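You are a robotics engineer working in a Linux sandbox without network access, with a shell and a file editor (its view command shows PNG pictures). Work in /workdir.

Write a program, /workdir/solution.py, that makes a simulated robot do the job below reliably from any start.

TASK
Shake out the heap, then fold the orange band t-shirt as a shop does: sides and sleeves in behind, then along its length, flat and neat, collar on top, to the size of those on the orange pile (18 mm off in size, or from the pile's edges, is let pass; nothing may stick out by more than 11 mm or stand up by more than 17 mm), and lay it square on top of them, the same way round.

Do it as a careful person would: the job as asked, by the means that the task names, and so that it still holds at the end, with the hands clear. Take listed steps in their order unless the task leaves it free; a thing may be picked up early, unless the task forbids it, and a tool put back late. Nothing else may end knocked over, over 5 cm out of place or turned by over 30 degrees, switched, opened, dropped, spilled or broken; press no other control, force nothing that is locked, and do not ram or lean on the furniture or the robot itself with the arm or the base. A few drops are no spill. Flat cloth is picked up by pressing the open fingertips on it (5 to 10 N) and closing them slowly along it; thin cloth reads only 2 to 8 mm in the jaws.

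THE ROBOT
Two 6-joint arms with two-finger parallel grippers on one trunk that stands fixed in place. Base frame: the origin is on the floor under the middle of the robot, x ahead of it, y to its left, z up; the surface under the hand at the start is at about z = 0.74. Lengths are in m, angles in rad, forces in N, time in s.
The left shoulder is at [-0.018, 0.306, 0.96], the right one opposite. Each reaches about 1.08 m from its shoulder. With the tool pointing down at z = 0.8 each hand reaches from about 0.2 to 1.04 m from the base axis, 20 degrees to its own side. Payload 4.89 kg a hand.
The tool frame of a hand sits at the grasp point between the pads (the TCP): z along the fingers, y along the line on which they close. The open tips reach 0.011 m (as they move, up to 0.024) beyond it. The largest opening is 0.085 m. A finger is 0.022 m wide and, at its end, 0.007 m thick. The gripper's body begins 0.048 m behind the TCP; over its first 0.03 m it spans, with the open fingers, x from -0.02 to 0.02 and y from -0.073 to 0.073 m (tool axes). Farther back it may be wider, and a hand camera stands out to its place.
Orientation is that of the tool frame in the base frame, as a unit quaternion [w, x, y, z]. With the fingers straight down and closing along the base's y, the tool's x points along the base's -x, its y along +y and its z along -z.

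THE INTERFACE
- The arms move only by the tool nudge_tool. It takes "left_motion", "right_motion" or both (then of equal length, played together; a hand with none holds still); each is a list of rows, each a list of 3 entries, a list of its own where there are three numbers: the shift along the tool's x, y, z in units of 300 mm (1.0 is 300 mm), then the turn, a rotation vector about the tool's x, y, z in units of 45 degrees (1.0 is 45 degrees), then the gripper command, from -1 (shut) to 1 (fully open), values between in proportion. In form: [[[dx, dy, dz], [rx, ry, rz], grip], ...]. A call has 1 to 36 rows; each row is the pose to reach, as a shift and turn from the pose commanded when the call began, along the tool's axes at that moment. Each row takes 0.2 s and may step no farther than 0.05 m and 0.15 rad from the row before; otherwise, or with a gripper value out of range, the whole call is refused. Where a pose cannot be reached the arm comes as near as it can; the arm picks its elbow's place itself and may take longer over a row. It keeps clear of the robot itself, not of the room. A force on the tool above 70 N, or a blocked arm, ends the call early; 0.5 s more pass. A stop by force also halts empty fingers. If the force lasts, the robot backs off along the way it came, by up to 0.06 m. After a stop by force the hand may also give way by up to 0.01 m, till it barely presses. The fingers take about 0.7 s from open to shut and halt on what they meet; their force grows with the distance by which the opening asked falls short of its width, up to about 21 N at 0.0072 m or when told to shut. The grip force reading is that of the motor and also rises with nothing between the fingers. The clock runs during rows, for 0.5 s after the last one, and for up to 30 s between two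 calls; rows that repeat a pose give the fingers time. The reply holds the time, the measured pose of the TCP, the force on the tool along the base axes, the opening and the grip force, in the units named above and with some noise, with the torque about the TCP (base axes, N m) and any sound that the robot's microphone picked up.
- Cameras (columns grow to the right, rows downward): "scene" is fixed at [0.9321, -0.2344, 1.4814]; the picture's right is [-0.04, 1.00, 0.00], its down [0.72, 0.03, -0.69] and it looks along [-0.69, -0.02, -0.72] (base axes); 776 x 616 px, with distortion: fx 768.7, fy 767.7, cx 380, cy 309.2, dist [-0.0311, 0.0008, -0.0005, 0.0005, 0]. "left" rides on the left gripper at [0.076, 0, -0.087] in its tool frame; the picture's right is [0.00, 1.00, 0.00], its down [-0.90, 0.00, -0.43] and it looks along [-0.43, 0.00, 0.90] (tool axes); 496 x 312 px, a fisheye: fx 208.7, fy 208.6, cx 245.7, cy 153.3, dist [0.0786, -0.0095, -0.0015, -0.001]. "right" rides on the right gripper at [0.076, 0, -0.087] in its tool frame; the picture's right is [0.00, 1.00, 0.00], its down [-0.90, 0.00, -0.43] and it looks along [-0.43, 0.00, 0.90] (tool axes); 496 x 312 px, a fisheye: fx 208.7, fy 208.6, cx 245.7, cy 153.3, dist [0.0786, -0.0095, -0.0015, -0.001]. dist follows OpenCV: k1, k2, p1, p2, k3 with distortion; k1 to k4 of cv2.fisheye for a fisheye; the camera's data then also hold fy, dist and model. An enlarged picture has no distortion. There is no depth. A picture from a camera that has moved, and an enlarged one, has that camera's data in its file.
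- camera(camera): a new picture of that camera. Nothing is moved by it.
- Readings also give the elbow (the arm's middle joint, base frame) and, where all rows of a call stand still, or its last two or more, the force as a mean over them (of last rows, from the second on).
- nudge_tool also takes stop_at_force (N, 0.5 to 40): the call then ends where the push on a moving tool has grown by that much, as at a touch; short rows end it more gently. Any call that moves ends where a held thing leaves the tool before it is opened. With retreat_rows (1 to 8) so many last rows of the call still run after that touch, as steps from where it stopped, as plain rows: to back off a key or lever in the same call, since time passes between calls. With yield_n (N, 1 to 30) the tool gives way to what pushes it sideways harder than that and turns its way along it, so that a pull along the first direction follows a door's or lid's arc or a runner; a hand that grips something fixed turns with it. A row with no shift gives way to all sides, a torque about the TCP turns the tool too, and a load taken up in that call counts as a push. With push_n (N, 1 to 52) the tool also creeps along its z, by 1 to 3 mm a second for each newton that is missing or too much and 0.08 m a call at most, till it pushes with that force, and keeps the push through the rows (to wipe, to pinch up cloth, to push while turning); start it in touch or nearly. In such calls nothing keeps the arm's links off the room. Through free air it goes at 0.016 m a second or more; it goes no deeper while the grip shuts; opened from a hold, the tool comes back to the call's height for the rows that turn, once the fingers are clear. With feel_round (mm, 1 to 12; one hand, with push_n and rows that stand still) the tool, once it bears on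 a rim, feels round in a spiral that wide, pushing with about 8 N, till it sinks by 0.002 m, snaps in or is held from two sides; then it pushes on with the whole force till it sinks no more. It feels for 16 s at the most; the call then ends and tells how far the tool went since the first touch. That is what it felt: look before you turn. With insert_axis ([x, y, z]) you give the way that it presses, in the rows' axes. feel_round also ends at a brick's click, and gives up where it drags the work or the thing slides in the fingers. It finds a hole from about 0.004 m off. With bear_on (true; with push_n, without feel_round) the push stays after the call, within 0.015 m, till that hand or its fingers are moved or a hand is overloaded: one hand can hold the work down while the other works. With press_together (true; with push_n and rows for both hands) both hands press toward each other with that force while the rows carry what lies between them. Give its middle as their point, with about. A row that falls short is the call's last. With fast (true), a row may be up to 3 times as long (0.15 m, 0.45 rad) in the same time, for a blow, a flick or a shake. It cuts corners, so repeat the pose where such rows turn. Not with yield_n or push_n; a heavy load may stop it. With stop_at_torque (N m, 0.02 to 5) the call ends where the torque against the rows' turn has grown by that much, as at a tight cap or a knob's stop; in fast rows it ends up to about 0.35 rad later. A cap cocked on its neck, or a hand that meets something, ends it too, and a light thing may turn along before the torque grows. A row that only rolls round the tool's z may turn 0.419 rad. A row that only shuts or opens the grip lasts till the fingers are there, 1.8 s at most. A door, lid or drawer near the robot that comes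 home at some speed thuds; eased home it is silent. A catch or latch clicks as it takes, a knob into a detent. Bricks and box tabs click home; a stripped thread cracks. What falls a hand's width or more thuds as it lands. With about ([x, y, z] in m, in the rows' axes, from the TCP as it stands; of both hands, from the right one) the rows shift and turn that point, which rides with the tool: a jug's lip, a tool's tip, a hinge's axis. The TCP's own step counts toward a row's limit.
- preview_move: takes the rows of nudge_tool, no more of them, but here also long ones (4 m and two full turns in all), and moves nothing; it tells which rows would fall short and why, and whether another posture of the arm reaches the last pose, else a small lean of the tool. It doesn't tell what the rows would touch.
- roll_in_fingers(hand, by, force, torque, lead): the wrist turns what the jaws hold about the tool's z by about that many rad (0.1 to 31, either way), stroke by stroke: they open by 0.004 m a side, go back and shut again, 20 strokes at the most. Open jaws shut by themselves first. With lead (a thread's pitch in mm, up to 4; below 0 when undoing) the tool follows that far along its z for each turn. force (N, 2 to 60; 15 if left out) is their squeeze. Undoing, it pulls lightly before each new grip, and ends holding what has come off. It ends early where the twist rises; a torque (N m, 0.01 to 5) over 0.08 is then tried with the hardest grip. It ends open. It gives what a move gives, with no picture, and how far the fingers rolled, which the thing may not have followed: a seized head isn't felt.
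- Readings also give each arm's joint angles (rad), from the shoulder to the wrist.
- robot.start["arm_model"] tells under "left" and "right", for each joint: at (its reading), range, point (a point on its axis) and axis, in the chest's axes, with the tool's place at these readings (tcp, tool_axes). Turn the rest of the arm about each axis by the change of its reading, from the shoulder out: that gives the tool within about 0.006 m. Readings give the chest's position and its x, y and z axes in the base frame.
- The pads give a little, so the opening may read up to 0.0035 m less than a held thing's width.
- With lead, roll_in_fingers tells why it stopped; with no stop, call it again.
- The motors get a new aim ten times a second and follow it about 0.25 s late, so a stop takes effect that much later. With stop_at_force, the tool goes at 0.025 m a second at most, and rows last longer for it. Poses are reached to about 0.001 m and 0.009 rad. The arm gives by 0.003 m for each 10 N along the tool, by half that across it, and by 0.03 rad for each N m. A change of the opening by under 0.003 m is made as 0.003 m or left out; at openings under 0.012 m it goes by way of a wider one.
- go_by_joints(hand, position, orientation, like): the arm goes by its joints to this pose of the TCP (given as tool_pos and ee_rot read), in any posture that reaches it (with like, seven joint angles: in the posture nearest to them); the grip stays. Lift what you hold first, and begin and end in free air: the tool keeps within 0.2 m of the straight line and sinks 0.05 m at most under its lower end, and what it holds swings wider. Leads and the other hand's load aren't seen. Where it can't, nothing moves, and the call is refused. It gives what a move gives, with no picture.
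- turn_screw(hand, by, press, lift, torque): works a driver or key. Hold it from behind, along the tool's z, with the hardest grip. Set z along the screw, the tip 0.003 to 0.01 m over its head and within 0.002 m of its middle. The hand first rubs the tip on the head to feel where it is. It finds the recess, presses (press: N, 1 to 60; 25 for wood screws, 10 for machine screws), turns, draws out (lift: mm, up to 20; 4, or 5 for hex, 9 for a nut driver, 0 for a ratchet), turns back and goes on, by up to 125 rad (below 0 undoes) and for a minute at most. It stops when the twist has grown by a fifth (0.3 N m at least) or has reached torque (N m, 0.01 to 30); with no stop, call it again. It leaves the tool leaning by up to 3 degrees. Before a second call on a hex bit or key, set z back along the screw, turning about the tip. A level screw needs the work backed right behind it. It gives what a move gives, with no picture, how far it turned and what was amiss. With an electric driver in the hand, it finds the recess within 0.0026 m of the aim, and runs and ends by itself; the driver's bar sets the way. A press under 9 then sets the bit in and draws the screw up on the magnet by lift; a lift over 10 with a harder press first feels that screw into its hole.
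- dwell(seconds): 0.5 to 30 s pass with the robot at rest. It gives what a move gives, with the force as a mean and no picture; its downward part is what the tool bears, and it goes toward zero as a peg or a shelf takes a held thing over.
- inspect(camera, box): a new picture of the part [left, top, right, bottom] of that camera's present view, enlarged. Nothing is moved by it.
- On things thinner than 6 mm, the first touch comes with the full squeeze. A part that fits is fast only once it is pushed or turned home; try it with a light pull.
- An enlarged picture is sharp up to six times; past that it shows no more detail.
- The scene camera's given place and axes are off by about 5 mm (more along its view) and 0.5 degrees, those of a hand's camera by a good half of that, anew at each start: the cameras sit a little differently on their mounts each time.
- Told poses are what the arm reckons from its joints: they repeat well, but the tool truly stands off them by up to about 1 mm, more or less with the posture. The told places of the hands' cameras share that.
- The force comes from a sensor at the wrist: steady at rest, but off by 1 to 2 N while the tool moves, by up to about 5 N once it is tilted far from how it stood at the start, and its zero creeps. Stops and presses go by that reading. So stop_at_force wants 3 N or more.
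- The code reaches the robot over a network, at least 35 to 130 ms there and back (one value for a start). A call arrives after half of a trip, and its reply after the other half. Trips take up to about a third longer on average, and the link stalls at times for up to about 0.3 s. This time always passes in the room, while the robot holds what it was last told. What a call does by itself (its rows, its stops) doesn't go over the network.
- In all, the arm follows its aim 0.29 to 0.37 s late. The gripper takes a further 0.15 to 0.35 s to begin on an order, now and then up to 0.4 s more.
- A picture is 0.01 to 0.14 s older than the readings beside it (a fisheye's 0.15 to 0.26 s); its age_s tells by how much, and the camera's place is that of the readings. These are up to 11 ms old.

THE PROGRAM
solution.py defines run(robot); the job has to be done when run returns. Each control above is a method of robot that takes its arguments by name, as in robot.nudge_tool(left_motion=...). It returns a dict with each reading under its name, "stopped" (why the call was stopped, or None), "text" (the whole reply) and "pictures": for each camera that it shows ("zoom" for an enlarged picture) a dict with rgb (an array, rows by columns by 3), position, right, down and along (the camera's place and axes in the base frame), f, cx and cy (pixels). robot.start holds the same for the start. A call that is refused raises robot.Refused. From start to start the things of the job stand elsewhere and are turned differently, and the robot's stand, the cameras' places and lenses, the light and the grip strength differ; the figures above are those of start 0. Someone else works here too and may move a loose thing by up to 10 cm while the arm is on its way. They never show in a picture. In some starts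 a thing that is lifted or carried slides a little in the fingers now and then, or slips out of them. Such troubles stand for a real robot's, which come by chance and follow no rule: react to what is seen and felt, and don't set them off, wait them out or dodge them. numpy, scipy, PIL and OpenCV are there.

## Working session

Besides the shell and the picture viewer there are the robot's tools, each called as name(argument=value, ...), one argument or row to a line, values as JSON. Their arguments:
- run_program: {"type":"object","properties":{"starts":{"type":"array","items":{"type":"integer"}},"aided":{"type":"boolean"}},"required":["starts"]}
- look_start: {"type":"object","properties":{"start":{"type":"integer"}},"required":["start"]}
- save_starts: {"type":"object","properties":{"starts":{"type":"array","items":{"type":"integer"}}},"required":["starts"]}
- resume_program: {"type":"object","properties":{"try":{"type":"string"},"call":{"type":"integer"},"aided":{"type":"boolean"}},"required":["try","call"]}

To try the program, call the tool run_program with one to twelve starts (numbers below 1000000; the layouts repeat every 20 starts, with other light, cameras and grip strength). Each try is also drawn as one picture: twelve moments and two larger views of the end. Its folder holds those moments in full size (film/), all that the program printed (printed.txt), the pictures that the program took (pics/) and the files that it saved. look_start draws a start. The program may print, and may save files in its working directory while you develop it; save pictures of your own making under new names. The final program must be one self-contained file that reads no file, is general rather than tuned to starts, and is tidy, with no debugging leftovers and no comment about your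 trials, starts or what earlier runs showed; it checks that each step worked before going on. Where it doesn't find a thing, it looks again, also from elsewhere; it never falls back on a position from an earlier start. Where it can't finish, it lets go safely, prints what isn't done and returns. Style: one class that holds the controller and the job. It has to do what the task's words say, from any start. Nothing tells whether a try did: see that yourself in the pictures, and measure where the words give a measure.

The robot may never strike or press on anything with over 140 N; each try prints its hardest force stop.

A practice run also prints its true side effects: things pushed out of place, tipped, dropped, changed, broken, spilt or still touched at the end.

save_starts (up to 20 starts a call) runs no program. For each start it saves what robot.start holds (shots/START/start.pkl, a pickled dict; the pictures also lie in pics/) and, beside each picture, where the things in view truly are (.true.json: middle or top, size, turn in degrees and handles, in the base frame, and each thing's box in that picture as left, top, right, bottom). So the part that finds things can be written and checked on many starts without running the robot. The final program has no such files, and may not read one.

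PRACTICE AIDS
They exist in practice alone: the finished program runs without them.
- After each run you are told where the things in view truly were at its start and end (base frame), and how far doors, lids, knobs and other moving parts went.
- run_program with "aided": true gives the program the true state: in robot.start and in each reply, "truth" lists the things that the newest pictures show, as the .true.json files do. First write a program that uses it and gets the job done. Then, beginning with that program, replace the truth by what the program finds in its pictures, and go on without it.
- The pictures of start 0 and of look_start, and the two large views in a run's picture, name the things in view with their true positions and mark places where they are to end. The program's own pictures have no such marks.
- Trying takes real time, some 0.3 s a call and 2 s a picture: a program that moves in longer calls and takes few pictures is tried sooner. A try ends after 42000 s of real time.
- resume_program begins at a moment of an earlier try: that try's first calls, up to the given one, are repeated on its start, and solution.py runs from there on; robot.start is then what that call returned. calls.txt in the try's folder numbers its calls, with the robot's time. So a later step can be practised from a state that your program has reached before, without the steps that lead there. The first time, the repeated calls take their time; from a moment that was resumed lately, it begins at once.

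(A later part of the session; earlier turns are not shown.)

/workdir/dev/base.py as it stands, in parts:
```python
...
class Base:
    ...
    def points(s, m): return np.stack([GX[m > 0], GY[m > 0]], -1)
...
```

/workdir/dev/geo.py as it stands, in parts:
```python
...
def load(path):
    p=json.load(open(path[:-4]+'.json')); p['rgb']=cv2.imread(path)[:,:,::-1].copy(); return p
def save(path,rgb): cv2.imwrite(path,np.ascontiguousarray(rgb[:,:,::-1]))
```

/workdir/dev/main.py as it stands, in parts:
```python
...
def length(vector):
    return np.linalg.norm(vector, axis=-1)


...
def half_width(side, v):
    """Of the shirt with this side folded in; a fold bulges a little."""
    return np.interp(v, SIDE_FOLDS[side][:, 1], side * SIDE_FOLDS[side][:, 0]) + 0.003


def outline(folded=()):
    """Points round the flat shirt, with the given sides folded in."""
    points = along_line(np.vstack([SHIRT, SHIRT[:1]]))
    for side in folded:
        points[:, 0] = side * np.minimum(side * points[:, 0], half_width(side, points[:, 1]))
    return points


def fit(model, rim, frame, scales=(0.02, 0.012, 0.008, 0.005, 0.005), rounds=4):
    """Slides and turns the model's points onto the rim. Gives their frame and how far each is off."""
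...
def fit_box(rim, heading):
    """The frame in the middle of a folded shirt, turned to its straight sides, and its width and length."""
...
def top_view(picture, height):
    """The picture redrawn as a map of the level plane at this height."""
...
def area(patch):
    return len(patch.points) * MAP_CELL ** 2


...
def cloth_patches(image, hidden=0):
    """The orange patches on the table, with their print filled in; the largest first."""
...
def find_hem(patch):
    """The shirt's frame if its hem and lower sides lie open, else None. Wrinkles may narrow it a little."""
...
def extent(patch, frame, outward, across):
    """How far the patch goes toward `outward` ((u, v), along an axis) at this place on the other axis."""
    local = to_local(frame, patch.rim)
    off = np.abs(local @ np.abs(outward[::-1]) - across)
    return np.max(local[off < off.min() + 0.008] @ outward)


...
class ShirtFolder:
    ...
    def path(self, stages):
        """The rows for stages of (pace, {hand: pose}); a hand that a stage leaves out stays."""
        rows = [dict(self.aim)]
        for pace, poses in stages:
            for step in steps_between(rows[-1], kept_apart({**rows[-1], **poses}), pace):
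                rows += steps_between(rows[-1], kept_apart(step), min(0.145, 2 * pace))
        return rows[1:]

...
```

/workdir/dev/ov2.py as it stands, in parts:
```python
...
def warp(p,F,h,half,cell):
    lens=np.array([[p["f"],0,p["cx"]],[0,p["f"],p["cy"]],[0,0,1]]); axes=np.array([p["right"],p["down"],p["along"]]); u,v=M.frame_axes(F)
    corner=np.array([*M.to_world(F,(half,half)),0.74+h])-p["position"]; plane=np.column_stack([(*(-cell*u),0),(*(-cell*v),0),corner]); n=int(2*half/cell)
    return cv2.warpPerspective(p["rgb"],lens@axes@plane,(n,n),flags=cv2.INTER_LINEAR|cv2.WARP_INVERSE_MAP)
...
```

```bash
cd /workdir && sed -n 800,1249p solution.py
```

```text
                return shirt
        return None

    def survey(self, height=0.004):
        """Finds the shirt on the table, and brings it back there if it lies on the pile."""
        self.require(self.elapsed() < TIME_ALLOWED, "the time is up")
        self.shirt = self.look_for_shirt(height)
        if self.shirt is None and self.carried:
            self.take_off_pile()
            self.shirt = self.look_for_shirt(height)
        self.require(self.shirt, "the shirt was not found")

    def elapsed(self):
        return time.time() - self.began

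    def require(self, condition, complaint):
        if not condition:
            raise Setback(complaint)

    def still_holding(self, hands):
        self.require(all(self.holds(hand) for hand in hands), "the shirt slipped from the fingers")

    # ------------------------------------------------------------ shaking out

    def shake_by_tip(self):
        """Lifts the shirt by one tip, shakes it and draws it out in a line, its lowest tip last."""
        tips = corners_of(self.shirt)
        if self.last_held:
            tips.sort(key=lambda tip: -length(tip.place - self.last_held).min())
        else:
            tips.insert(0, loose_end(self.shirt))
        for tip in tips:
            for hand in ("right", "left"):
                grabs = plan_grabs({hand: tip}, places(self.clutter))
                if self.can_pinch(grabs):
                    spot = self.pinch(grabs)[hand]
                    return self.shake_and_draw_out(hand, spot)
        raise Setback("no tip of the shirt is within reach")

    def shake_and_draw_out(self, hand, spot):
        start, end = np.array({"right": ((0.67, -0.02), (0.83, -0.61)), "left": ((0.45, -0.38), (0.88, -0.04))}[hand])
        top = np.array([0.6, -0.26])
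        swing = swing_to(hand, top)
        yaw = swing + np.clip(nearest_angle(heading_of(self.aim[hand].axes[:, 1]) - 90 - swing, 0), -115, 115)

        def stage(pace, place, height):
            return pace, {hand: hand_pose(hand, place, height, yaw)}

        height = self.tip(hand)[1]
        shakes = [stage(0.14, top + (0.05, 0), 0.58), stage(0.14, top - (0.05, 0), 0.62)] * 2
        self.move(stage(GENTLE, spot, height + 0.028), stage(QUICK, (top + spot) / 2, max(0.35, height)),
                  stage(QUICK, top, 0.62), *shakes, stage(STEADY, top, 0.62))
        self.still_holding([hand])
        self.move(stage(STEADY, start, 0.61), stage(BRISK, 0.4 * start + 0.6 * end, 0.2), stage(STEADY, end, 0.02))
        self.let_go()

    def take_two(self, ways_round, to_heading, way=None):
        """Pinches the first of these pairs of tips (left, right) that the arms can take, if any."""
        for pair in ways_round:
            heading = nearest_angle(heading_of(pair[0].place - pair[1].place), 90)
            if abs(heading - 90) < 115:
                grabs = plan_grabs(dict(zip(SIGN, pair)), places(self.clutter), to_heading - heading, way)
                if self.can_pinch(grabs):
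                    return self.pinch_pair(grabs)
        return None

    def hang(self, held, over, height, to_heading, most):
        """Lifts what both hands hold till it hangs free, turning their line, and pulls it taut. Gives its span."""
        middle, heading, span = held
        parts = np.linspace(0, 1, 4 + int(abs(to_heading - heading) / 60))[1:]
        self.move((GENTLE, self.pair(middle, 0.03, heading, span)),
                  *[(BRISK, self.pair(middle + part * (over - middle), height * part ** 0.6,
                                      heading + part * (to_heading - heading), span)) for part in parts])
        self.still_holding(SIGN)
        self.move((0.01, self.pair(over, height, to_heading, max(most, span + 0.01))), stop_at_force=3)
        self.still_holding(SIGN)
        return length(self.tip("left")[0] - self.tip("right")[0]) - 0.008

    def lay_away(self, span):
        """Shakes what hangs from both hands and lays it out by drawing it away from the robot."""
        def stage(pace, x, height):
            return pace, self.pair(np.array([x, -0.28]), height, 75, span)

        drop = 0.35 if span > 0.47 else 0.46
        self.move(stage(QUICK, 0.53, 0.48), stage(QUICK, 0.43, 0.5), stage(STEADY, 0.36, 0.5),
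                  stage(0.07, max(0.36, 0.75 - drop), drop + 0.01), stage(0.07, 0.76, 0.05), stage(GENTLE, 0.82, 0.008))
        self.still_holding(SIGN)
        self.let_go()

    def lay_by_tips(self, tips):
        """Stretches the shirt between two tips and lays it down again; tells whether it could."""
        pair = sorted(tips, key=lambda tip: -tip.place @ direction(75))
        held = self.take_two([pair, pair[::-1]], 75)
        if held:
            self.lay_away(self.hang(held, np.array([0.47, -0.28]), 0.5, 75, 0.6))
        return bool(held)

    def working_frame(self):
        """Where the shirt is folded: the collar to the right, clear of the pile."""
        tree = cKDTree(self.pile_rim)
        frames = [Frame(np.array([x, -0.02]), -90.0) for x in np.arange(0.67, 0.705, 0.01)]
        return max(frames, key=lambda frame: min(0.04, tree.query(to_world(frame, outline()))[0].min()))

    def lay_by_hem(self, tips, turn_over):
        """Hangs the shirt from its hem corners and lays it out at the working place; tells whether it could."""
        square = heading_of(tips[0].place - tips[1].place) + 90
        way = direction(nearest_angle(square, heading_of(tips[0].outward + tips[1].outward), 180))
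        pair = tips if (direction(square) @ way < 0) != turn_over else tips[::-1]
        held = self.take_two([pair, pair[::-1]], 180, way)
        if not held:
            return False
        x, y = self.working_frame().origin - (0, 0.02)
        span = self.hang(held, np.array([x - 0.03, -0.22]), 0.52, 130, 0.42)
        if not 0.26 < span < 0.38:
            self.lay_away(span)
            return True

        # The left tool lies down to pass under the right arm, whose tool leans outward to lift its elbow.
        def stage(pace, place, height, left, right):
            return pace, self.pair(np.array([x, place]), height, 180, span, (0, -right), (-left, right / 2))

        far = max(-0.52, SHOULDER["left"][1] - np.sqrt(1.03 ** 2 - (x - span / 2 - SHOULDER["left"][0]) ** 2))
        self.move((BRISK, self.pair(np.array([x - 0.015, -0.2]), 0.51, 155, span, (0, -10), (-10, 0))),
                  stage(BRISK, -0.2, 0.5, 40, 30), stage(0.05, far, 0.485, 80, 36), stage(0.05, -0.3, 0.25, 45, 20),
                  stage(0.05, y - 0.06, 0.045, 8, 4), stage(GENTLE, y, 0.006, 0, 0))
        self.still_holding(SIGN)
        self.let_go({hand: direction(90) for hand in SIGN}, 0.008)
        return True

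    def regrip(self):
        """Takes the shirt by the best two tips that lie open: hem, sleeves, or else the farthest apart."""
        tips = corners_of(self.shirt)
        shape = draped_shirt(self.shirt, self.last_held) if len(self.last_held) == 2 else None
        if self.frame:
            shape = to_world(self.frame, SHIRT)
        if shape is not None:
            hem = nearest_tips(tips, shape[[0, -1]], 0.05)
            if hem and 0.24 < length(hem[0].place - hem[1].place) < 0.38 and self.lay_by_hem(
                    hem, bool(self.frame) and face_up(self.shirt, self.frame)):
                return True
            sleeves = nearest_tips(tips, shape[[3, -4]], 0.11)
            if sleeves and length(sleeves[0].place - sleeves[1].place) > 0.43 and self.lay_by_tips(sleeves):
                return True
        if len(self.last_held) == 2 and area(self.shirt) < 0.08:
            return False
        pairs = [(a, b) for i, a in enumerate(tips) for b in tips[:i] if length(a.place - b.place) > 0.4
                 and not all(any(length(tip.place - spot) < 0.09 for spot in self.last_held) for tip in (a, b))]
        pairs.sort(key=lambda pair: -length(pair[0].place - pair[1].place))
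        return any(self.lay_by_tips(pair) for pair in pairs[:3])

    def lies_in_place(self):
        return bool(self.frame) and length(
            to_world(self.working_frame(), SHIRT) - to_world(self.frame, SHIRT)).max() < 0.07

    def lies_ready(self, leeway):
        return (self.lies_in_place() and not face_up(self.shirt, self.frame)
                and np.all(flaws(self.shirt, self.frame) < leeway * FLAT_ENOUGH))

    def spread_out(self):
        """Regrips the shirt till it lies flat and face down at the working place."""
        regrips = twisted = 0
        for _ in range(20):
            self.frame = find_hem(self.shirt) if area(self.shirt) > 0.09 else None
            if self.lies_ready(1 + 0.12 * max(0, regrips - 3)):
                return
            # Held beside its side seams, the shirt stays narrow however often it is laid by the hem.
            twisted = twisted + 1 if self.lies_in_place() and area(self.shirt) < 0.142 else 0
            if regrips < 7 and twisted < 2 and self.regrip():
                regrips += 1
            else:
                self.shake_by_tip()
                regrips = 0
            self.survey()
        raise Setback("the shirt did not come to lie flat")

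    # ------------------------------------------------------------ folding

    def fold_side(self, side, folded):
        """Folds one side with its sleeve onto the back, where the sides named in `folded` lie already."""
        self.frame, _ = fit(outline(folded), self.shirt.rim, self.frame)
        crease = to_world(self.frame, SIDE_FOLDS[side])
        outward = direction(heading_of(crease[1] - crease[0]) + side * 90)
        hem_corner = to_world(self.frame, (side * extent(self.shirt, self.frame, (side, 0), 0.018), 0.018))
        edges = hem_corner, sleeve_tip(self.shirt, self.frame, side)
        grabs = {hand: grab_at(hand, edge, outward, 0.024) for hand, edge in zip(SIGN, edges)}
        held = self.pinch(grabs)
        sag = sleeve_sag(self.shirt, self.frame, side)
        held["right"] = held["right"] + sag
        parts = np.linspace(0, 1, 12)[int(length(sag) < 0.01):]
        self.move(*page_turn(grabs, held, crease[0], outward, {"left": 0.011, "right": 0.015 + 0.003 * len(folded)},
                             dict.fromkeys(SIGN, (5, 15, 30)), parts, 0.006))
        self.still_holding(SIGN)
        self.let_go({hand: -outward for hand in SIGN}, 0.02)
        self.survey(0.006)
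        self.check_sides(folded + (side,))

    def check_sides(self, folded):
        model = outline(folded)
        self.frame, off = fit(model, self.shirt.rim, self.frame)
        crooked = max(abs(extent(self.shirt, self.frame, (side, 0), v) - half_width(side, v))
                      for side in folded for v in np.arange(0.09, 0.42, 0.03))
        self.require(crooked < 0.014, "a side fold is not straight")
        self.require(off[model[:, 1] > 0.455].max() < 0.027, "the collar does not lie flat")

    def corner_grabs(self, frame, grips, step, turn):
        """Pinches of the near end of the frame by its two corners: (skew, inset, depth, lean) for each."""
        grabs = {}
        for hand, sign in SIGN.items():
            skew, inset, depth, lean = grips[hand]
            near_end = 0.03 - extent(self.shirt, frame, (0, -1), -sign * 0.05)
            u = sign * (inset - extent(self.shirt, frame, (-sign, 0), near_end))
            anchor = to_world(frame, (u, depth - extent(self.shirt, frame, (0, -1), u)))
            heading, bite = frame.heading - sign * (90 + skew), depth / np.sin(np.radians(skew))
            grabs[hand] = grab_at(hand, anchor + bite * direction(heading), direction(heading), bite,
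                                  lean * direction(heading - sign * 90), step, turn - sign * 2 * (90 - skew))
        return grabs

    def follow_collar(self, hem):
        """Where the collar of the strip has got to, now that its hem was drawn to this place."""
        local = to_local(self.frame, self.shirt.rim)
        upper, frame = local[local[:, 1] > 0.33], self.frame._replace(origin=hem)
        seen = cloth_patches(self.map_of(to_world(frame, (0, 0.38)), 0.2, 0.005))
        if seen:
            found, off = fit(upper, np.vstack([patch.rim for patch in seen]), frame)
            if np.percentile(off, 70) < 0.005:
                frame = found
        return to_world(frame, (0, upper[:, 1].max()))

    def fold_length(self):
        """Draws the strip toward the left hand by its hem and folds that over the collar."""
        self.frame, _ = fit(outline((1, -1)), self.shirt.rim, self.frame)
        grabs, back = self.corner_grabs(self.frame, HEM_GRIPS, 0.006, 0), -direction(self.frame.heading)

        # There is room for the right hand only once the left one has leaned aside.
        held = self.pinch({"left": grabs["left"]})
        grabs["left"] = grabs["left"]._replace(lean=22 * direction(self.frame.heading + 90))
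        self.move((STEADY, {"left": held_pose("left", grabs["left"], held["left"], 0.003, np.eye(3), 15)}))
        held.update(self.pinch({"right": grabs["right"]}))

        def turning(shift, line, outward, parts):
            return page_turn(grabs, {hand: spot + shift * back for hand, spot in held.items()}, line, outward,
                             dict.fromkeys(SIGN, 0.012), {"left": (22, 25, 20), "right": (15, 15, 20)}, parts, 0.016)

        hem, parts = self.frame.origin + PULL * back, np.linspace(0, 1, 15)
        self.move(*turning(0.015, hem, back, [0]), *turning(PULL, hem - 0.245 * back, back, parts[:8]))
        self.still_holding(SIGN)
        collar = self.follow_collar(hem)
        outward = unit(hem - collar)
        self.move(*turning(PULL, (collar + hem) / 2 - FOLD_ROLL * outward, outward, parts[8:]))
        self.still_holding(SIGN)
        self.let_go({hand: -outward for hand in SIGN}, 0.01)
        self.survey(0.012)
        self.frame, size = fit_box(self.shirt.rim, heading_of(-outward))
        self.require(np.abs(size - FOLDED_SIZE).max() < 0.015, "the folded shirt is not the size of the pile")

    # ------------------------------------------------------------ stacking

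    def stack(self):
        """Lifts the shirt by its fold and lays it over, collar up, on the pile."""
        self.find_pile()
        frame, size = fit_box(self.shirt.rim, self.frame.heading)
        back, spin = -direction(frame.heading), nearest_angle(self.pile.heading - frame.heading - 180, 0)
        grabs = self.corner_grabs(frame, FOLD_GRIPS, 0.007, spin)
        self.hover(VIEWPOINTS[0], 0.3)
        held = self.pinch(grabs, least=0.004)
        self.carried = True

        middle = (held["left"] + held["right"]) / 2
        u, v = to_local(frame, middle)
        goal = to_world(self.pile, (-u, v + size[1] / 2 - 0.118))
        drop, low, laid = size[1] / 2 - v, PILE_TOP + 0.0045, yawed(spin) @ leaned(180 * back)
        last_spot = goal + (laid @ (*(held["left"] - middle), 0))[:2]
        short = max(0, length(last_spot - SHOULDER["left"][:2]) - LEFT_REACH) * direction(self.pile.heading + 90)

        def stage(spot, height, turn, *leans):
            arms = {hand: turn @ (*(held[hand] - middle), 0) for hand in SIGN}
            return GENTLE, {hand: held_pose(hand, grabs[hand], spot + arm[:2], height + arm[2], turn, lean)
                            for (hand, arm), lean in zip(arms.items(), leans)}

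        def laying(slant, ahead, height, steepness):
            """The shirt rises from the pile along a line that is slanted to bring the left hand within reach."""
            way, aside = direction(self.pile.heading + slant), direction(self.pile.heading + slant - 90)
            turn = leaned(np.interp(steepness, (30, 80), (0, SAG * slant)) * aside) @ leaned(-steepness * way) @ laid
            spot = goal + ahead * way + np.interp(steepness, (0, 80), (1, 0)) * short
            return stage(spot, low + height, turn, 62 if steepness > 30 else 50, 25)

        for slant in range(30):
            hanging = drop * np.cos(np.radians(slant)) + size[0] / 2 * np.sin(np.radians(slant))
            ahead = hanging - 0.012 - 0.0006 * slant
            if stretch("left", laying(slant, ahead, hanging + 0.03, 80)[1]["left"]) < MOST_STRETCH:
                break
        start, over = middle - 0.8 * drop * back, goal + ahead * direction(self.pile.heading + slant)
        self.move(stage(middle - 0.01 * back, 0.025, leaned(15 * back), 25, 18),
                  stage(middle - 0.3 * drop * back, 0.55 * drop, leaned(65 * back), 30, 15),
                  stage(start, drop + 0.02, leaned(90 * back), 30, 12),
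                  *[stage(start + part * (over - start), low + hanging + 0.035,
                          yawed(part * (spin + slant)) @ leaned(90 * back), *leans)
                    for part, *leans in ((0.25, 30, 12), (0.5, 40, 15), (0.75, 55, 35))],
                  laying(slant, ahead, hanging + 0.03, 80))
        self.still_holding(SIGN)
        self.move(laying(slant, ahead - 0.008, hanging - 0.005, 80), laying(slant, 0.46 * ahead, 0.55 * hanging, 60),
                  laying(slant, 0.12 * hanging, 0.2 * hanging, 30), laying(slant, 0, 0, 0))
        self.still_holding(SIGN)

        # Where the left hand had to stop short, the right one draws the fold the rest of the way.
        onward = {hand: (laid @ (*grab.outward, 0))[:2] for hand, grab in grabs.items()}
        if length(short) > 0.004:
            self.let_go({"left": onward.pop("left")}, 0.008)
            self.move((0.008, {"right": stage(goal, low + 0.001, laid, 50, 25)[1]["right"]}))
        self.let_go(onward, 0.008)

    def look_at_stack(self):
        self.shirt = self.look_down(self.pile.origin, 0.05)
        self.require(self.shirt, "the pile is out of sight")

    def over_pile(self, pace, spot, height, gap=WIDE_OPEN):
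        """A stage with the right hand's open fingers at this spot and height on the pile."""
        pose = hand_pose("right", to_world(self.pile, spot), PILE_TOP + height, self.pile.heading, gap=gap)
        return pace, {"right": pose}

    def slide_square(self):
        """Where the shirt hangs over one side of the pile, slides it back under two fingertips."""
        for allowed in (0.01, 0.016, 0.016):
            self.look_at_stack()
            left, right, _, _ = overhang(self.shirt, self.pile, self.pile_size)
            if abs(left - right) < allowed:
                return
            u, v = to_local(self.pile, self.shirt.rim).T
            u, half = u * np.sign(left - right), np.clip(0.33 * (left - right), -0.01, 0.01)
            v = np.clip(v[u > u.max() - 0.005].mean(), -0.05, 0.05)
            self.move(*[self.over_pile(pace, (u, v), height) for pace, u, height in (
                (QUICK, half, 0.07), (QUICK, half, 0.07), (GENTLE, half, 0.014), (GENTLE, half, 0.011),
                (0.005, -half, 0.011), (GENTLE, -half, 0.011), (GENTLE, -half, 0.07))])

    def pat(self, spots, gap, level=0.008):
        """Presses the shirt down at these spots of the pile. The repeated rows keep the fingers from dragging."""
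        self.move(self.over_pile(QUICK, spots[0], 0.09, gap),
                  *[self.over_pile(BRISK, spot, height, gap) for spot in spots
                    for height in (0.06, 0.06, level + 0.006, level, level, 0.06, 0.06)])

    def find_bumps(self):
        """How far the shirt on the pile stands up at most, and its highest spots."""
        pictures = []
        for shift in (0.035, -0.035):
            self.hover(self.pile.origin + (CAMERA_PLACE[0] + shift, shift), 0.28)
            self.reading = self.robot.dwell(seconds=0.5)
            pictures.append(self.picture(self.pile.origin, 0.18, 0.06))
        inside = filled(to_world(self.pile, np.vstack([CHEST, CHEST * (-1, 1)]))) > 0
        level, rise = relief(pictures, inside)
        self.require(level > PILE_TOP + 0.007, "the pile has not grown")
        most, local, spots = rise.max(), to_local(self.pile, places(inside)), []
        while len(spots) < 4 and rise.max() > 0.6 * most > 0:
            spots.append(np.clip(local[rise == rise.max()][0], (-0.072, -0.1), (0.072, 0.09)))
            rise[length(local - local[rise.argmax()]) < 0.035] = 0
        return most, spots

    def smooth(self):
        """Squares the shirt with the pile and pats it flat. Gives how far it still stands up."""
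        spots = [(u, -0.102) for u in (0.012, -0.012, -0.04, 0.04)]
        spots += [(u, v) for v, both in ((-0.065, (0.036, -0.012)), (-0.025, (-0.036, 0.012)),
                                         (0.015, (0.036, -0.012)), (0.055, (-0.036, 0.012))) for u in both]
        self.slide_square()
        self.pat(spots, WIDE_OPEN)
        self.slide_square()
        for rounds_left in reversed(range(4)):
            stands_up, spots = self.find_bumps()
            if stands_up < 0.007 or not rounds_left:
                return stands_up
            self.pat(spots, 0.025, 0.007)

    def faults(self, stands_up):
        """Measures the shirt on the pile. Gives what is wrong with it, in words."""
        self.look_at_stack()
        self.require(len(self.shirt.printed) > 200, "the print is not on top")
        frame, size = fit_box(self.shirt.rim, self.pile.heading)
        larger = np.max(size - self.pile_size - ROUNDED_EDGES, initial=0)
        passes = overhang(self.shirt, self.pile, self.pile_size + ROUNDED_EDGES).max()
        sticks_out = overhang(self.shirt, frame, size).max()
        findings = {f"it is larger by {1000 * larger:.0f} mm": larger > OFF_PILE,
                    f"it passes the pile's edge by {1000 * passes:.0f} mm": passes > OFF_PILE,
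                    f"it sticks out by {1000 * sticks_out:.0f} mm": sticks_out > STICKS_OUT,
                    f"it stands up by {1000 * stands_up:.0f} mm": stands_up > STANDS_UP}
        print("The shirt is on the pile:", ", ".join(findings))
        return [words for words, too_much in findings.items() if too_much]

    def take_off_pile(self):
        """Picks the shirt off the pile by its chest and draws it out on the table."""
        grab = grab_at("right", to_world(self.pile, (0.017, 0.03)), direction(self.pile.heading + 90), 0.034)
        self.shake_and_draw_out("right", self.pinch({"right": grab}, PILE_TOP + 0.008)["right"])

    # ------------------------------------------------------------ the job

    def put_down(self):
        """Gets the shirt back onto the table from wherever a step broke off."""
        aloft = [hand for hand in SIGN if self.holds(hand) and self.tip(hand)[1] > 0.1]
        if not aloft:
            return self.let_go()
        keep, other = ("right", "left") if "right" in aloft else ("left", "right")
        self.move((STEADY, {other: self.aim[other]._replace(gap=WIDE_OPEN)}),
                  (QUICK, {other: hand_pose(other, (0.5, 0.3 if other == "left" else -0.72), 0.35, 0, gap=WIDE_OPEN)}))
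        self.shake_and_draw_out(keep, self.tip(keep)[0])

    def fold_and_stack(self):
        """Goes through the steps. A missed pinch is tried again; any other setback starts them over."""
        steps = [self.spread_out, lambda: self.fold_side(-1, ()), lambda: self.fold_side(1, (-1,)),
                 self.fold_length, self.stack]
        done = self.misses = 0
        for tries_left in reversed(range(12)):
            try:
                self.put_down()
                self.survey()
                for step in steps[done:]:
                    step()
                    done, self.misses = done + 1, 0
                return
            except self.troubles as trouble:
                if not tries_left or self.elapsed() > TIME_ALLOWED:
                    raise
                print("Setback:", trouble)
                self.misses += 1
                if self.misses > 2 or not isinstance(trouble, Missed):
                    done = self.misses = 0

    def work(self):
        """Does the job, and over again if the result has faults. Gives the faults that remain."""
        self.find_pile()
        self.align_camera()
        for tries_left in reversed(range(ATTEMPTS)):
            self.fold_and_stack()
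            try:
                faults = self.faults(self.smooth())
            except self.troubles as trouble:
                faults = [str(trouble)]
            if not faults or not tries_left or self.elapsed() > LAST_NEW_START:
                return faults
            print("Folding again:", "; ".join(faults))

    def run(self):
        try:
            faults = self.work()
        except self.troubles as trouble:
            faults = [str(trouble)]
            for step in (self.put_down, self.let_go, lambda: self.hover(VIEWPOINTS[0])):
                with contextlib.suppress(*self.troubles):
                    step()
        print("Not done, the shirt is not neatly on the pile: " + "; ".join(faults) if faults else "Done.")


def run(robot):
    ShirtFolder(robot).run()
```

```bash
cd /workdir && cat dev/t31.py; echo ------; cat dev/t33.py; echo ------; cat dev/t34.py; echo -----; cat dev/sheet3.py; echo -----; cat dev/t35.py; head -c 1500 runs/019_start441/calls.txt
```

```text
# after-lay pictures with slant
import sys,glob,json,cv2,numpy as np
sys.path.insert(0,'/workdir/dev')
import main as M
from ov2 import *
L=[(420,110),(420,469),(426,110),(426,254),(428,110),(429,143),(429,284),(430,109),(431,110),(434,263),(434,402),(437,99),(423,111),(424,134),(435,109),(438,130)]
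out=[];half,cell=0.16,0.0008
for k,n in L:
    d=f'/workdir/runs/018_start{k}'; F=true_pile(k); fs=downs(d); e=shift_of(fs,F)
    f=f'{d}/pics/{n:03d}_zoom.png'; p=load(f); p['position']=np.array(p['position'])+(*e,0)
    im=warp(p,F,0.06,half,cell); px=lambda P:np.round((half-M.to_local(F,np.array(P)[:,:2]))/cell).astype(np.int32)
    cv2.polylines(im,[px(M.to_world(F,np.array([(1,1),(1,-1),(-1,-1),(-1,1)])*(0.1075,0.122)))],True,(255,255,255))
    cv2.putText(im,f'{k} {n} {np.round(F.origin,2)} {F.heading:.0f}',(3,14),0,0.5,(255,255,255),1); out.append(im)
cols=4
save('/workdir/dev/o.png',np.vstack([np.hstack(out[i:i+cols]) for i in range(0,len(out),cols)]))
------
# table state before the carry, in its own frame
import sys,glob,json,cv2,numpy as np
sys.path.insert(0,'/workdir/dev')
import main as M
from ov2 import *
L=[(420,110),(420,469),(426,110),(426,254),(428,110),(429,143),(429,284),(430,109),(431,110),(434,263),(434,402),(437,99),(423,111),(424,134),(435,109),(438,130)]
out=[];half,cell=0.16,0.0008
for k,n in L:
    d=f'/workdir/runs/018_start{k}'; F=true_pile(k); fs=downs(d); e=shift_of(fs,F)
    allf=sorted(glob.glob(d+'/pics/*_zoom.png')); i=allf.index(f'{d}/pics/{n:03d}_zoom.png'); f=allf[i-2]
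    p=load(f); p['position']=np.array(p['position'])+(*e,0)
    q=min(M.cloth_patches(M.top_view(p,0.012)),key=lambda q:M.length(q.points.mean(0)-(0.68,-0.25)))
    G,size=M.fit_box(q.rim,-90)
    im=warp(p,G,0.012,half,cell)
    cv2.putText(im,f'{k} {n} {np.round(1000*size)} {G.heading:.0f}',(3,14),0,0.5,(255,255,255),1); out.append(im)
cols=4
save('/workdir/dev/o.png',np.vstack([np.hstack(out[i:i+cols]) for i in range(0,len(out),cols)]))
------
import sys,glob,json,cv2,numpy as np
sys.path.insert(0,'/workdir/dev')
import main as M
from ov2 import *
k=int(sys.argv[1]); out=[];half,cell=0.16,0.0008; G=None
for n in map(int,sys.argv[2:]):
    d=f'/workdir/runs/018_start{k}'; p=load(f'{d}/pics/{n:03d}_zoom.png')
    q=min(M.cloth_patches(M.top_view(p,0.012)),key=lambda q:M.length(q.points.mean(0)-(0.68,-0.25)))
    F,size=M.fit_box(q.rim,-90); G=G or F
    im=warp(p,G,0.012,half,cell); px=lambda P:tuple(np.round((half-M.to_local(G,np.array(P)[:2]))/cell).astype(int).tolist())
    f=M.ShirtFolder.__new__(M.ShirtFolder); f.shirt=q
    for h,g in f.corner_grabs(F,{**M.FOLD_GRIPS,'left':(62,0.022 if k%20==0 else .034,0.032,27)},0.007,-90).items():
        cv2.line(im,px(g.anchor),px(g.anchor+g.gap*g.outward),(0,255,0),1); cv2.circle(im,px(g.anchor),3,(0,255,0),-1)
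    cv2.putText(im,f'{k} {n} {np.round(1000*size)} {F.heading:.0f}',(3,14),0,0.5,(255,255,255),1); out.append(im)
save('/workdir/dev/o.png',np.hstack(out))
-----
# sheet3.py dir first last cols scale : top views of the closer survey pictures
import sys,glob,json,cv2,numpy as np
sys.path.insert(0,'/workdir/dev')
import main as M
from geo import *
d,a,b,cols,k=sys.argv[1],int(sys.argv[2]),int(sys.argv[3]),int(sys.argv[4]),float(sys.argv[5]); out=[]
fs=sorted(glob.glob(d+'/pics/*_zoom.png')); ns=[int(f[-12:-9]) for f in fs]
for f,n in zip(fs,ns):
    if a<=n<=b and (n-1 in ns) and n+1 not in ns:
        p=load(f)
        if abs(p['position'][2]-1.366)>0.03: continue
        im=M.top_view(p,0.004)[30:430,100:530]; im=cv2.resize(im,None,fx=k,fy=k,interpolation=cv2.INTER_AREA)
        cv2.putText(im,str(n),(3,16),0,0.55,(255,255,0),2); out.append(im)
out+=[out[0]*0]*(-len(out)%cols); save('/workdir/dev/o.png',np.vstack([np.hstack(out[i:i+cols]) for i in range(0,len(out),cols)]))
-----
import sys,glob,json,cv2,numpy as np
sys.path.insert(0,'/workdir/dev')
import main as M
from geo import *
def one(d):
    fs=sorted(glob.glob(d+'/pics/*_zoom.png')); ns=[int(f[-12:-9]) for f in fs]; s=d[-3:]+': '
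    for f,n in zip(fs,ns):
        if n-1 in ns and n+1 not in ns:
            p=load(f)
            if abs(p['position'][2]-1.366)>0.03: continue
            P=M.cloth_patches(M.top_view(p,0.004))
            if not P: continue
            q=P[0]; F=M.find_hem(q) if M.area(q)>0.09 else None
            s+=f"{n}:{M.area(q):.3f}"+(f"{'U' if M.face_up(q,F) else 'D'}{round(F.heading)%360}{np.round(1000*M.flaws(q,F)).astype(int).tolist()}".replace(' ','') if F else '')+' '
    return s
import multiprocessing as mp
with mp.Pool(2) as p: print('\n'.join(p.map(one,sorted(glob.glob(f'/workdir/runs/{sys.argv[1]}_start*')))))
1 1.4 s nudge_tool
2 1.5 s inspect
3 2.8 s nudge_tool
4 3.9 s dwell
5 4.0 s inspect
6 5.9 s nudge_tool
7 7.7 s nudge_tool
8 8.8 s dwell
9 8.9 s inspect
10 10.8 s nudge_tool
11 12.8 s nudge_tool
12 12.9 s inspect
13 13.1 s inspect
14 13.4 s preview_move
15 15.4 s nudge_tool
16 18.1 s nudge_tool
17 21.5 s nudge_tool
18 26.0 s nudge_tool
19 28.6 s nudge_tool
20 30.7 s nudge_tool
21 30.8 s inspect
22 31.0 s inspect
23 31.3 s preview_move
24 33.5 s nudge_tool
25 35.8 s nudge_tool
26 38.4 s nudge_tool
27 41.0 s nudge_tool
28 45.3 s nudge_tool
29 48.1 s nudge_tool
30 51.1 s nudge_tool
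31 51.2 s inspect
32 51.4 s inspect
33 51.8 s preview_move
34 54.9 s nudge_tool
35 57.2 s nudge_tool
36 59.8 s nudge_tool
37 62.5 s nudge_tool
38 66.7 s nudge_tool
39 69.3 s nudge_tool
40 72.3 s nudge_tool
41 72.4 s inspect
42 72.6 s inspect
43 73.0 s preview_move
44 76.4 s nudge_tool
45 78.6 s nudge_tool
46 81.5 s nudge_tool
47 83.3 s nudge_tool
48 89.6 s nudge_tool
49 92.2 s nudge_tool
50 94.2 s nudge_tool
51 94.3 s inspect
52 94.5 s inspect
53 94.8 s preview_move
54 97.1 s nudge_tool
55 100.0 s nudge_tool
56 102.8 s nudge_tool
57 104.6 s nudge_tool
58 110.9 s nudge_tool
59 113.5 s nudge_tool
60 115.5 s nudge_tool
61 115.6 s inspect
62 115.8 s inspect
63 116.1 s preview_move
64 118.3 s nudge_tool
65 120.5 s nudge_tool
66 124.2 s nudge_tool
67 126.1 s nudge_tool
68 132.5 s nudge_tool
69 136.1 s nudge_tool
70 138.4 s nudge_tool
71 138.5 s inspect
72 138.7 s inspect
73 141.1 s nudge_tool
74 143.3 s nudg
```

```bash
cd /workdir && python3 dev/t35.py 019 2>&1 | head -200
```

```text
440: 15:0.029 26:0.057 39:0.118U350[163,136,6] 52:0.163D272[11,63,7] 65:0.165D270[15,65,4] 78:0.164D271[16,69,3] 91:0.168D270[17,63,5] 100:0.126 108:0.083 122:0.044 126:0.044 136:0.038 146:0.062 158:0.111 169:0.098D3[215,208,2] 181:0.167D267[12,57,11] 189:0.126 196:0.086 210:0.045 
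441: 15:0.030 26:0.061 40:0.100 53:0.133U340[122,99,8] 66:0.163D267[16,59,8] 79:0.166D271[14,75,6] 92:0.166D268[16,71,3] 101:0.124 109:0.082 124:0.044 127:0.044 137:0.078 149:0.118 160:0.124D345[137,113,4] 171:0.163D269[13,48,11] 179:0.129 187:0.085 200:0.045 
442: 15:0.030 28:0.069 41:0.118 54:0.126D348[142,117,4] 67:0.168D270[13,58,13] 80:0.168D271[11,53,8] 89:0.129 98:0.087 112:0.046 
445: 15:0.030 26:0.064 39:0.111 53:0.135D339[126,104,17] 66:0.164D273[14,60,8] 78:0.172D270[10,52,11] 87:0.127 96:0.088 110:0.047 
446: 15:0.030 27:0.060 40:0.121 53:0.134D343[129,106,19] 75:0.131 84:0.087 99:0.045 
448: 15:0.030 26:0.058 40:0.161U343[44,44,9] 53:0.165D269[13,39,13] 62:0.129 71:0.088 86:0.046 
449: 15:0.030 26:0.056 39:0.112 51:0.101 64:0.177D271[13,25,16] 74:0.132 83:0.089 98:0.047 
452: 15:0.030 26:0.076 39:0.112 53:0.072 64:0.073 77:0.110 89:0.126D345[147,120,4] 101:0.163U269[10,55,7] 114:0.171D270[8,62,7] 122:0.129 144:0.044 148:0.044 158:0.036 168:0.050 179:0.066 190:0.104 201:0.091 212:0.070 222:0.085 233:0.130 244:0.128D343[134,108,17] 255:0.168D268[12,43,11] 263:0.129 271:0.088 284:0.046 
453: 15:0.031 28:0.059 41:0.116 54:0.128D346[148,124,4] 68:0.165D270[16,73,40] 80:0.184D271[13,66,159] 93:0.186D268[16,69,170] 101:0.132 110:0.086 124:0.045 127:0.045 138:0.081 150:0.101 161:0.136 173:0.099 184:0.154U84[69,76,14] 195:0.153D268[23,99,8] 206:0.155D272[29,96,17] 218:0.156D269[25,98,9] 228:0.072 239:0.130 250:0.179U270[13,63,162] 261:0.179D271[23,59,162] 271:0.192D270[21,60,193] 279:0.127 286:0.090 299:0.047 
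454: 15:0.030 28:0.079 41:0.108 54:0.070 65:0.089 78:0.111 91:0.128D346[142,114,5] 103:0.163U268[13,74,11] 115:0.172D268[8,65,10] 127:0.169D271[8,72,9] 139:0.169D269[6,69,7] 147:0.126 155:0.088 168:0.047 243:0.053 254:0.080 264:0.059 275:0.125 285:0.126D343[145,120,5] 296:0.174D273[11,21,14] 304:0.133 311:0.089 324:0.047 
457: 15:0.031 27:0.057 40:0.136U350[109,83,12] 54:0.171D268[16,46,16] 62:0.131 71:0.089 86:0.047 
459: 15:0.030 26:0.057 40:0.116 53:0.125D345[151,130,20] 66:0.172D269[14,29,18] 76:0.131 84:0.091 99:0.048 
```

```bash
cd /workdir && cat > dev/t36.py <<'EOF'
# folded shirt on the table (after the length fold) for every try of a run
import sys,glob,json,cv2,numpy as np
sys.path.insert(0,'/workdir/dev')
import main as M
from ov2 import *
out=[];half,cell=0.16,0.001
for d in sorted(glob.glob(f'/workdir/runs/{sys.argv[1]}_start*')):
    k=int(d[-3:]); fs=sorted(glob.glob(d+'/pics/*_zoom.png')); ns=[int(f[-12:-9]) for f in fs]; prev=None
    for f,n in zip(fs,ns):
        if n-1 in ns and n+1 not in ns:
            p=load(f)
            if abs(p['position'][2]-1.366)>0.03: continue
            P=M.cloth_patches(M.top_view(p,0.012))
            if not P: continue
            q=min(P,key=lambda q:M.length(q.points.mean(0)-(0.68,-0.25))); a=M.area(q)
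            if 0.038<a<0.052 and prev and 0.075<prev<0.096 or (k==452 and n==144):
                G,size=M.fit_box(q.rim,-90); im=warp(p,G,0.012,half,cell)
                print(k,n,np.round(1000*size),round(G.heading))
                cv2.putText(im,f'{k} {n} {np.round(1000*size)} {G.heading:.0f}',(3,14),0,0.5,(255,255,255),1); out.append(im)
            prev=a
cols=5; out+=[out[0]*0]*(-len(out)%cols)
save('/workdir/dev/o.png',np.vstack([np.hstack(out[i:i+cols]) for i in range(0,len(out),cols)]))
EOF
python3 dev/t36.py 019
```

```text
440 122 [183. 244.] -88
440 210 [188. 241.] -92
441 124 [181. 244.] -91
441 200 [192. 245.] -88
442 112 [188. 247.] -86
445 110 [194. 250.] -86
446 99 [191. 244.] -88
448 86 [198. 247.] -88
449 98 [200. 250.] -87
452 144 [181. 248.] -86
452 284 [191. 248.] -92
453 124 [183. 254.] -89
453 299 [199. 256.] -85
454 168 [195. 246.] -87
454 324 [199. 249.] -84
457 86 [198. 248.] -91
459 99 [201. 243.] -88
```

View /workdir/dev/o.png

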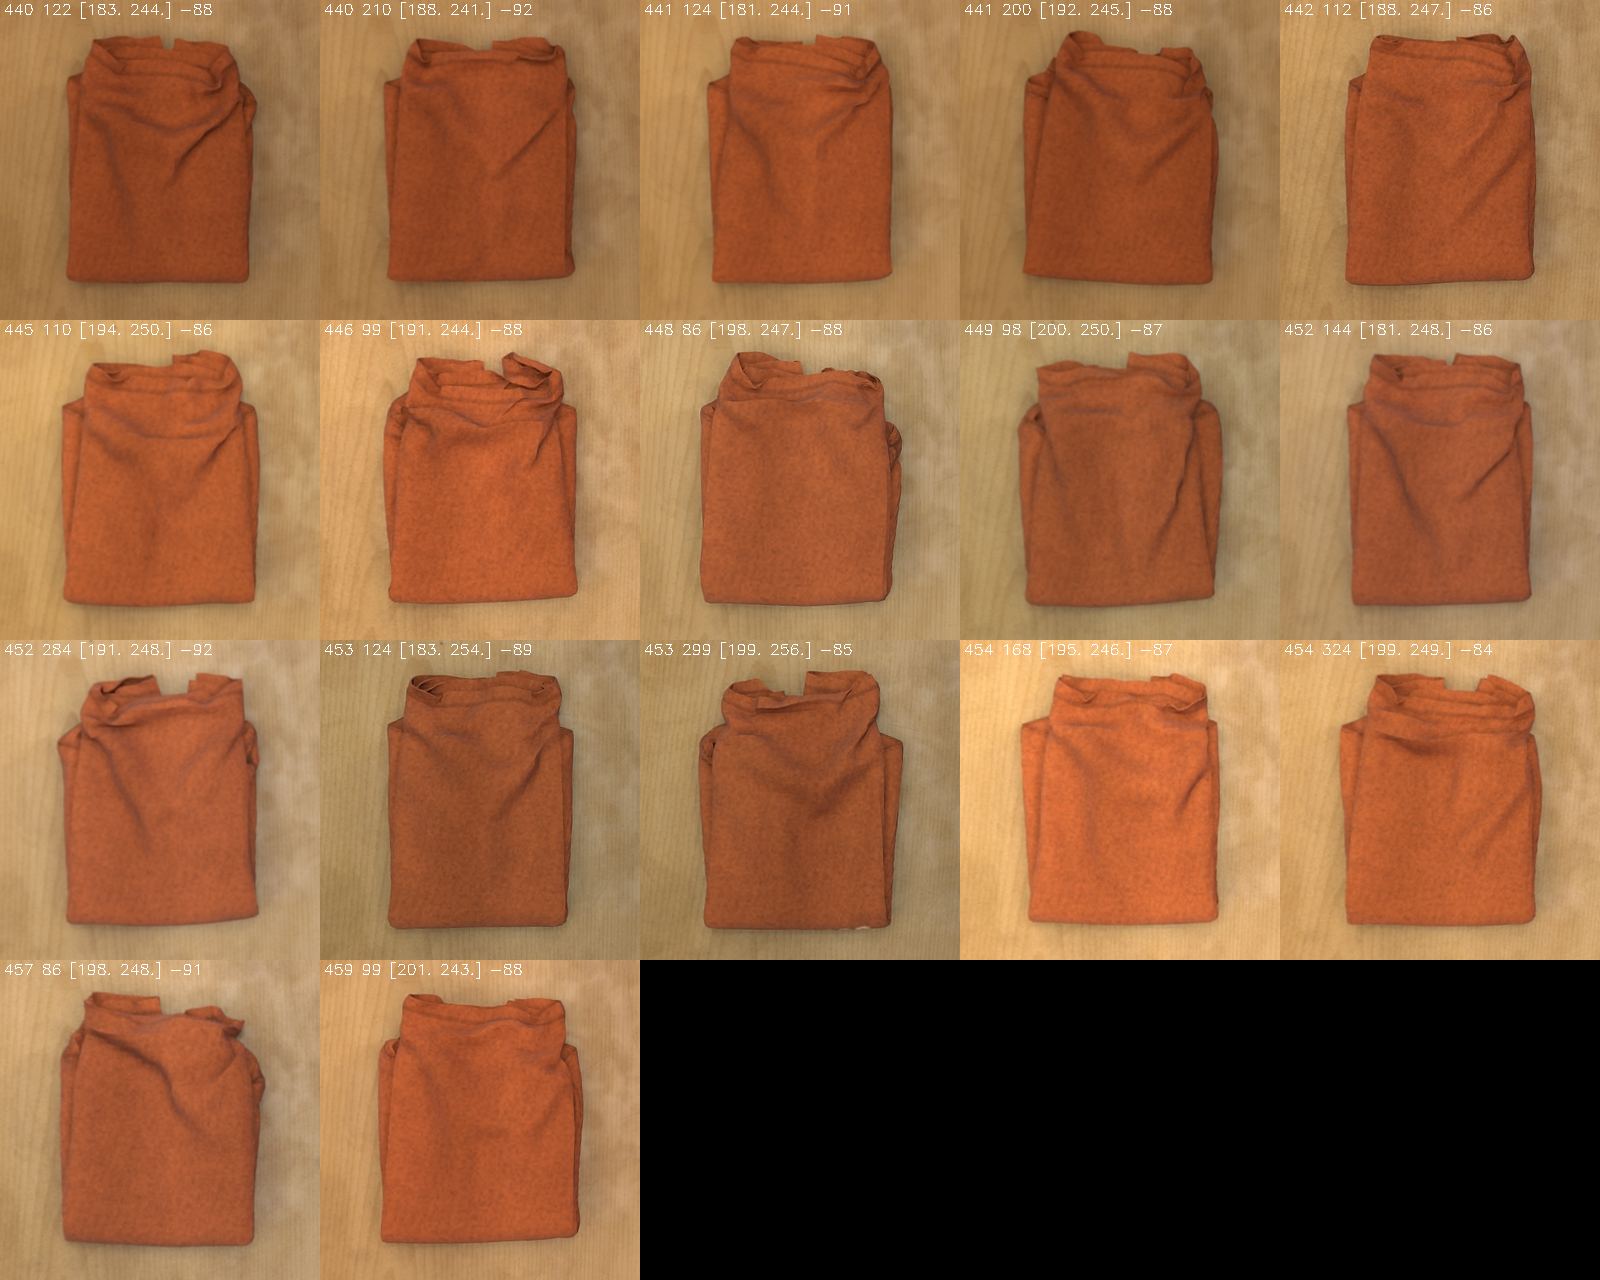

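```bash
cd /workdir && cat > dev/t37.py <<'EOF'
# where the side folds came to lie, in the frame of the flat shirt
import sys,glob,json,cv2,numpy as np
sys.path.insert(0,'/workdir/dev')
import main as M
from ov2 import *
np.set_printoptions(linewidth=200,suppress=True)
def one(d):
    k=int(d[-3:]); fs=sorted(glob.glob(d+'/pics/*_zoom.png')); ns=[int(f[-12:-9]) for f in fs]; S=[]; out=[]
    for f,n in zip(fs,ns):
        if n-1 in ns and n+1 not in ns:
            p=load(f)
            if abs(p['position'][2]-1.366)>0.03: continue
            P=M.cloth_patches(M.top_view(p,0.006))
            if P: S.append((n,min(P,key=lambda q:M.length(q.points.mean(0)-(0.68,-0.25)))))
    for i in range(len(S)-3):
        a=[M.area(q) for _,q in S[i:i+4]]
        if a[0]>0.15 and 0.12<a[1]<0.14 and 0.078<a[2]<0.096:
            F=M.find_hem(S[i][1]); vs=(0.06,0.2,0.3,0.4)
            if F is None: continue
            F0,_=M.fit(M.outline(()),S[i][1].rim,F); F1,_=M.fit(M.outline((-1,)),S[i+1][1].rim,F0)
            e=lambda q,G,s:np.round(1000*np.array([M.extent(q,G,(s,0),v) for v in vs])).astype(int)
            out.append(f"{k} {S[i][0]} a={a[0]:.3f} flat w {e(S[i][1],F0,-1)[:2]+e(S[i][1],F0,1)[:2]} | 1st(F0) {e(S[i+1][1],F0,-1)} far {e(S[i+1][1],F0,1)[:2]} | strip(F1) near {e(S[i+2][1],F1,-1)} far {e(S[i+2][1],F1,1)} w {e(S[i+2][1],F1,-1)+e(S[i+2][1],F1,1)} -> {np.round(1000*M.fit_box(S[i+3][1].rim,-90)[1])}")
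    return '\n'.join(out)
import multiprocessing as mp
print('planned near',[round(1000*M.half_width(-1,v)) for v in (0.06,0.2,0.3,0.4)],'far',[round(1000*M.half_width(1,v)) for v in (0.06,0.2,0.3,0.4)])
with mp.Pool(2) as p: print('\n'.join(p.map(one,sorted(glob.glob(f'/workdir/runs/{sys.argv[1]}_start*')))))
EOF
python3 dev/t37.py 019; python3 dev/ov2.py 019 6 0.0012 all 454 440 449 446
```

```text
planned near [90, 93, 96, 98] far [85, 90, 94, 98]
440 91 a=0.167 flat w [346 348] | 1st(F0) [88 90 90 93] far [168 174] | strip(F1) near [89 89 88 93] far [85 89 86 87] w [174 178 174 180] -> [185. 247.]
440 181 a=0.166 flat w [336 336] | 1st(F0) [89 93 93 97] far [164 169] | strip(F1) near [90 91 92 97] far [83 89 90 92] w [173 180 182 189] -> [190. 243.]
441 92 a=0.165 flat w [346 346] | 1st(F0) [83 88 87 89] far [167 170] | strip(F1) near [90 89 86 90] far [77 86 90 90] w [167 175 176 180] -> [182. 246.]
441 171 a=0.162 flat w [338 338] | 1st(F0) [ 91  99 101 104] far [165 169] | strip(F1) near [ 92  93  95 101] far [76 84 88 92] w [168 177 183 193] -> [193. 249.]
442 80 a=0.167 flat w [341 344] | 1st(F0) [93 99 95 99] far [166 171] | strip(F1) near [93 98 92 94] far [83 88 92 94] w [176 186 184 188] -> [190. 250.]
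445 78 a=0.171 flat w [346 346] | 1st(F0) [87 91 90 95] far [169 173] | strip(F1) near [95 91 89 93] far [ 78  93  97 100] w [173 184 186 193] -> [196. 253.]

448 53 a=0.164 flat w [340 343] | 1st(F0) [ 85  95  97 100] far [169 171] | strip(F1) near [ 98  97  99 107] far [77 86 90 91] w [175 183 189 198] -> [200. 251.]
449 64 a=0.175 flat w [342 345] | 1st(F0) [90 92 89 92] far [168 172] | strip(F1) near [96 94 92 99] far [ 80  94  96 101] w [176 188 188 200] -> [202. 253.]
452 255 a=0.167 flat w [343 340] | 1st(F0) [84 90 88 94] far [165 168] | strip(F1) near [ 91  96  98 103] far [85 89 88 85] w [176 185 186 188] -> [193. 250.]
453 93 a=0.185 flat w [348 353] | 1st(F0) [89 93 92 97] far [169 174] | strip(F1) near [93 89 87 90] far [84 90 89 90] w [177 179 176 180] -> [184. 256.]
453 271 a=0.191 flat w [346 347] | 1st(F0) [89 91 90 95] far [165 170] | strip(F1) near [94 87 87 93] far [ 82  93 101 106] w [176 180 188 199] -> [202. 258.]
454 139 a=0.168 flat w [348 351] | 1st(F0) [91 94 93 95] far [171 171] | strip(F1) near [90 87 85 88] far [ 85  96 100 106] w [175 183 185 194] -> [197. 248.]
454 296 a=0.173 flat w [344 342] | 1st(F0) [89 95 91 98] far [167 170] | strip(F1) near [93 95 93 98] far [85 90 93 99] w [178 185 186 197] -> [201. 251.]
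457 54 a=0.170 flat w [346 344] | 1st(F0) [82 92 93 95] far [170 172] | strip(F1) near [ 96  97 101 111] far [80 88 91 89] w [176 185 192 200] -> [200. 251.]
459 66 a=0.171 flat w [344 347] | 1st(F0) [95 98 97 97] far [167 169] | strip(F1) near [104  98  99 105] far [80 90 95 95] w [184 188 194 200] -> [203. 246.]
440 213 hd 0 ext [-100. -108.] [ 96. 112.] box [-2.  3.] -0.6 [196. 218.]
440 225 hd 0 ext [-100. -122.] [102. 112.] box [-0. -5.] 1.5 [201. 235.]
440 232 hd 0 ext [-100. -128.] [104. 112.] box [ 2. -7.] 0.4 [204. 239.]
440 249 hd 0 ext [-100. -128.] [104. 112.] box [ 2. -8.] 0.5 [203. 241.]
446 102 hd -20 ext [-104. -112.] [ 96. 111.] box [-4.  0.] 0.2 [196. 220.]
446 114 hd -20 ext [-103. -119.] [ 98. 111.] box [-3. -4.] 0.8 [198. 228.]
446 122 hd -20 ext [-104. -127.] [101. 111.] box [-3. -7.] 1.2 [200. 235.]
446 131 hd -20 ext [-104. -126.] [101. 111.] box [-3. -7.] 1.1 [200. 235.]
449 101 hd -6 ext [-104. -111.] [ 98. 114.] box [-3.  2.] 0.1 [199. 222.]
449 113 hd -6 ext [-106. -120.] [100. 114.] box [-4. -3.] 1.5 [202. 233.]
449 121 hd -6 ext [-107. -131.] [102. 114.] box [-3. -9.] 1.0 [206. 243.]
449 130 hd -6 ext [-107. -131.] [101. 113.] box [-4. -9.] 0.9 [205. 243.]
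454 171 hd -7 ext [-101. -111.] [100. 115.] box [-1.  2.] -0.3 [198. 221.]
454 182 hd -7 ext [ -99. -111.] [132. 117.] box [7. 2.] 7.3 [223. 237.]
454 186 hd -7 ext [-108. -113.] [130. 121.] box [5. 1.] 5.4 [229. 237.]
454 191 hd -7 ext [-111. -114.] [130. 123.] box [4. 2.] 4.4 [234. 235.]
454 199 hd -7 ext [-117. -123.] [130. 120.] box [ 1. -3.] 4.7 [239. 244.]
454 203 hd -7 ext [-116. -123.] [130. 121.] box [ 1. -3.] 4.9 [238. 244.]
454 208 hd -7 ext [-116. -123.] [130. 122.] box [ 1. -3.] 5.0 [238. 244.]
454 226 hd -7 ext [-117. -125.] [130. 121.] box [ 0. -4.] 4.7 [239. 245.]
454 327 hd -7 ext [ -99. -111.] [102. 113.] box [1. 2.] 0.5 [198. 221.]
454 337 hd -7 ext [-100. -113.] [110. 117.] box [4. 1.] 1.4 [207. 225.]
454 344 hd -7 ext [-100. -122.] [112. 114.] box [ 5. -2.] 1.8 [209. 232.]
454 348 hd -7 ext [-100. -122.] [111. 114.] box [ 5. -3.] 1.3 [208. 231.]
454 364 hd -7 ext [-100. -123.] [112. 113.] box [ 5. -4.] 1.6 [209. 233.]
```

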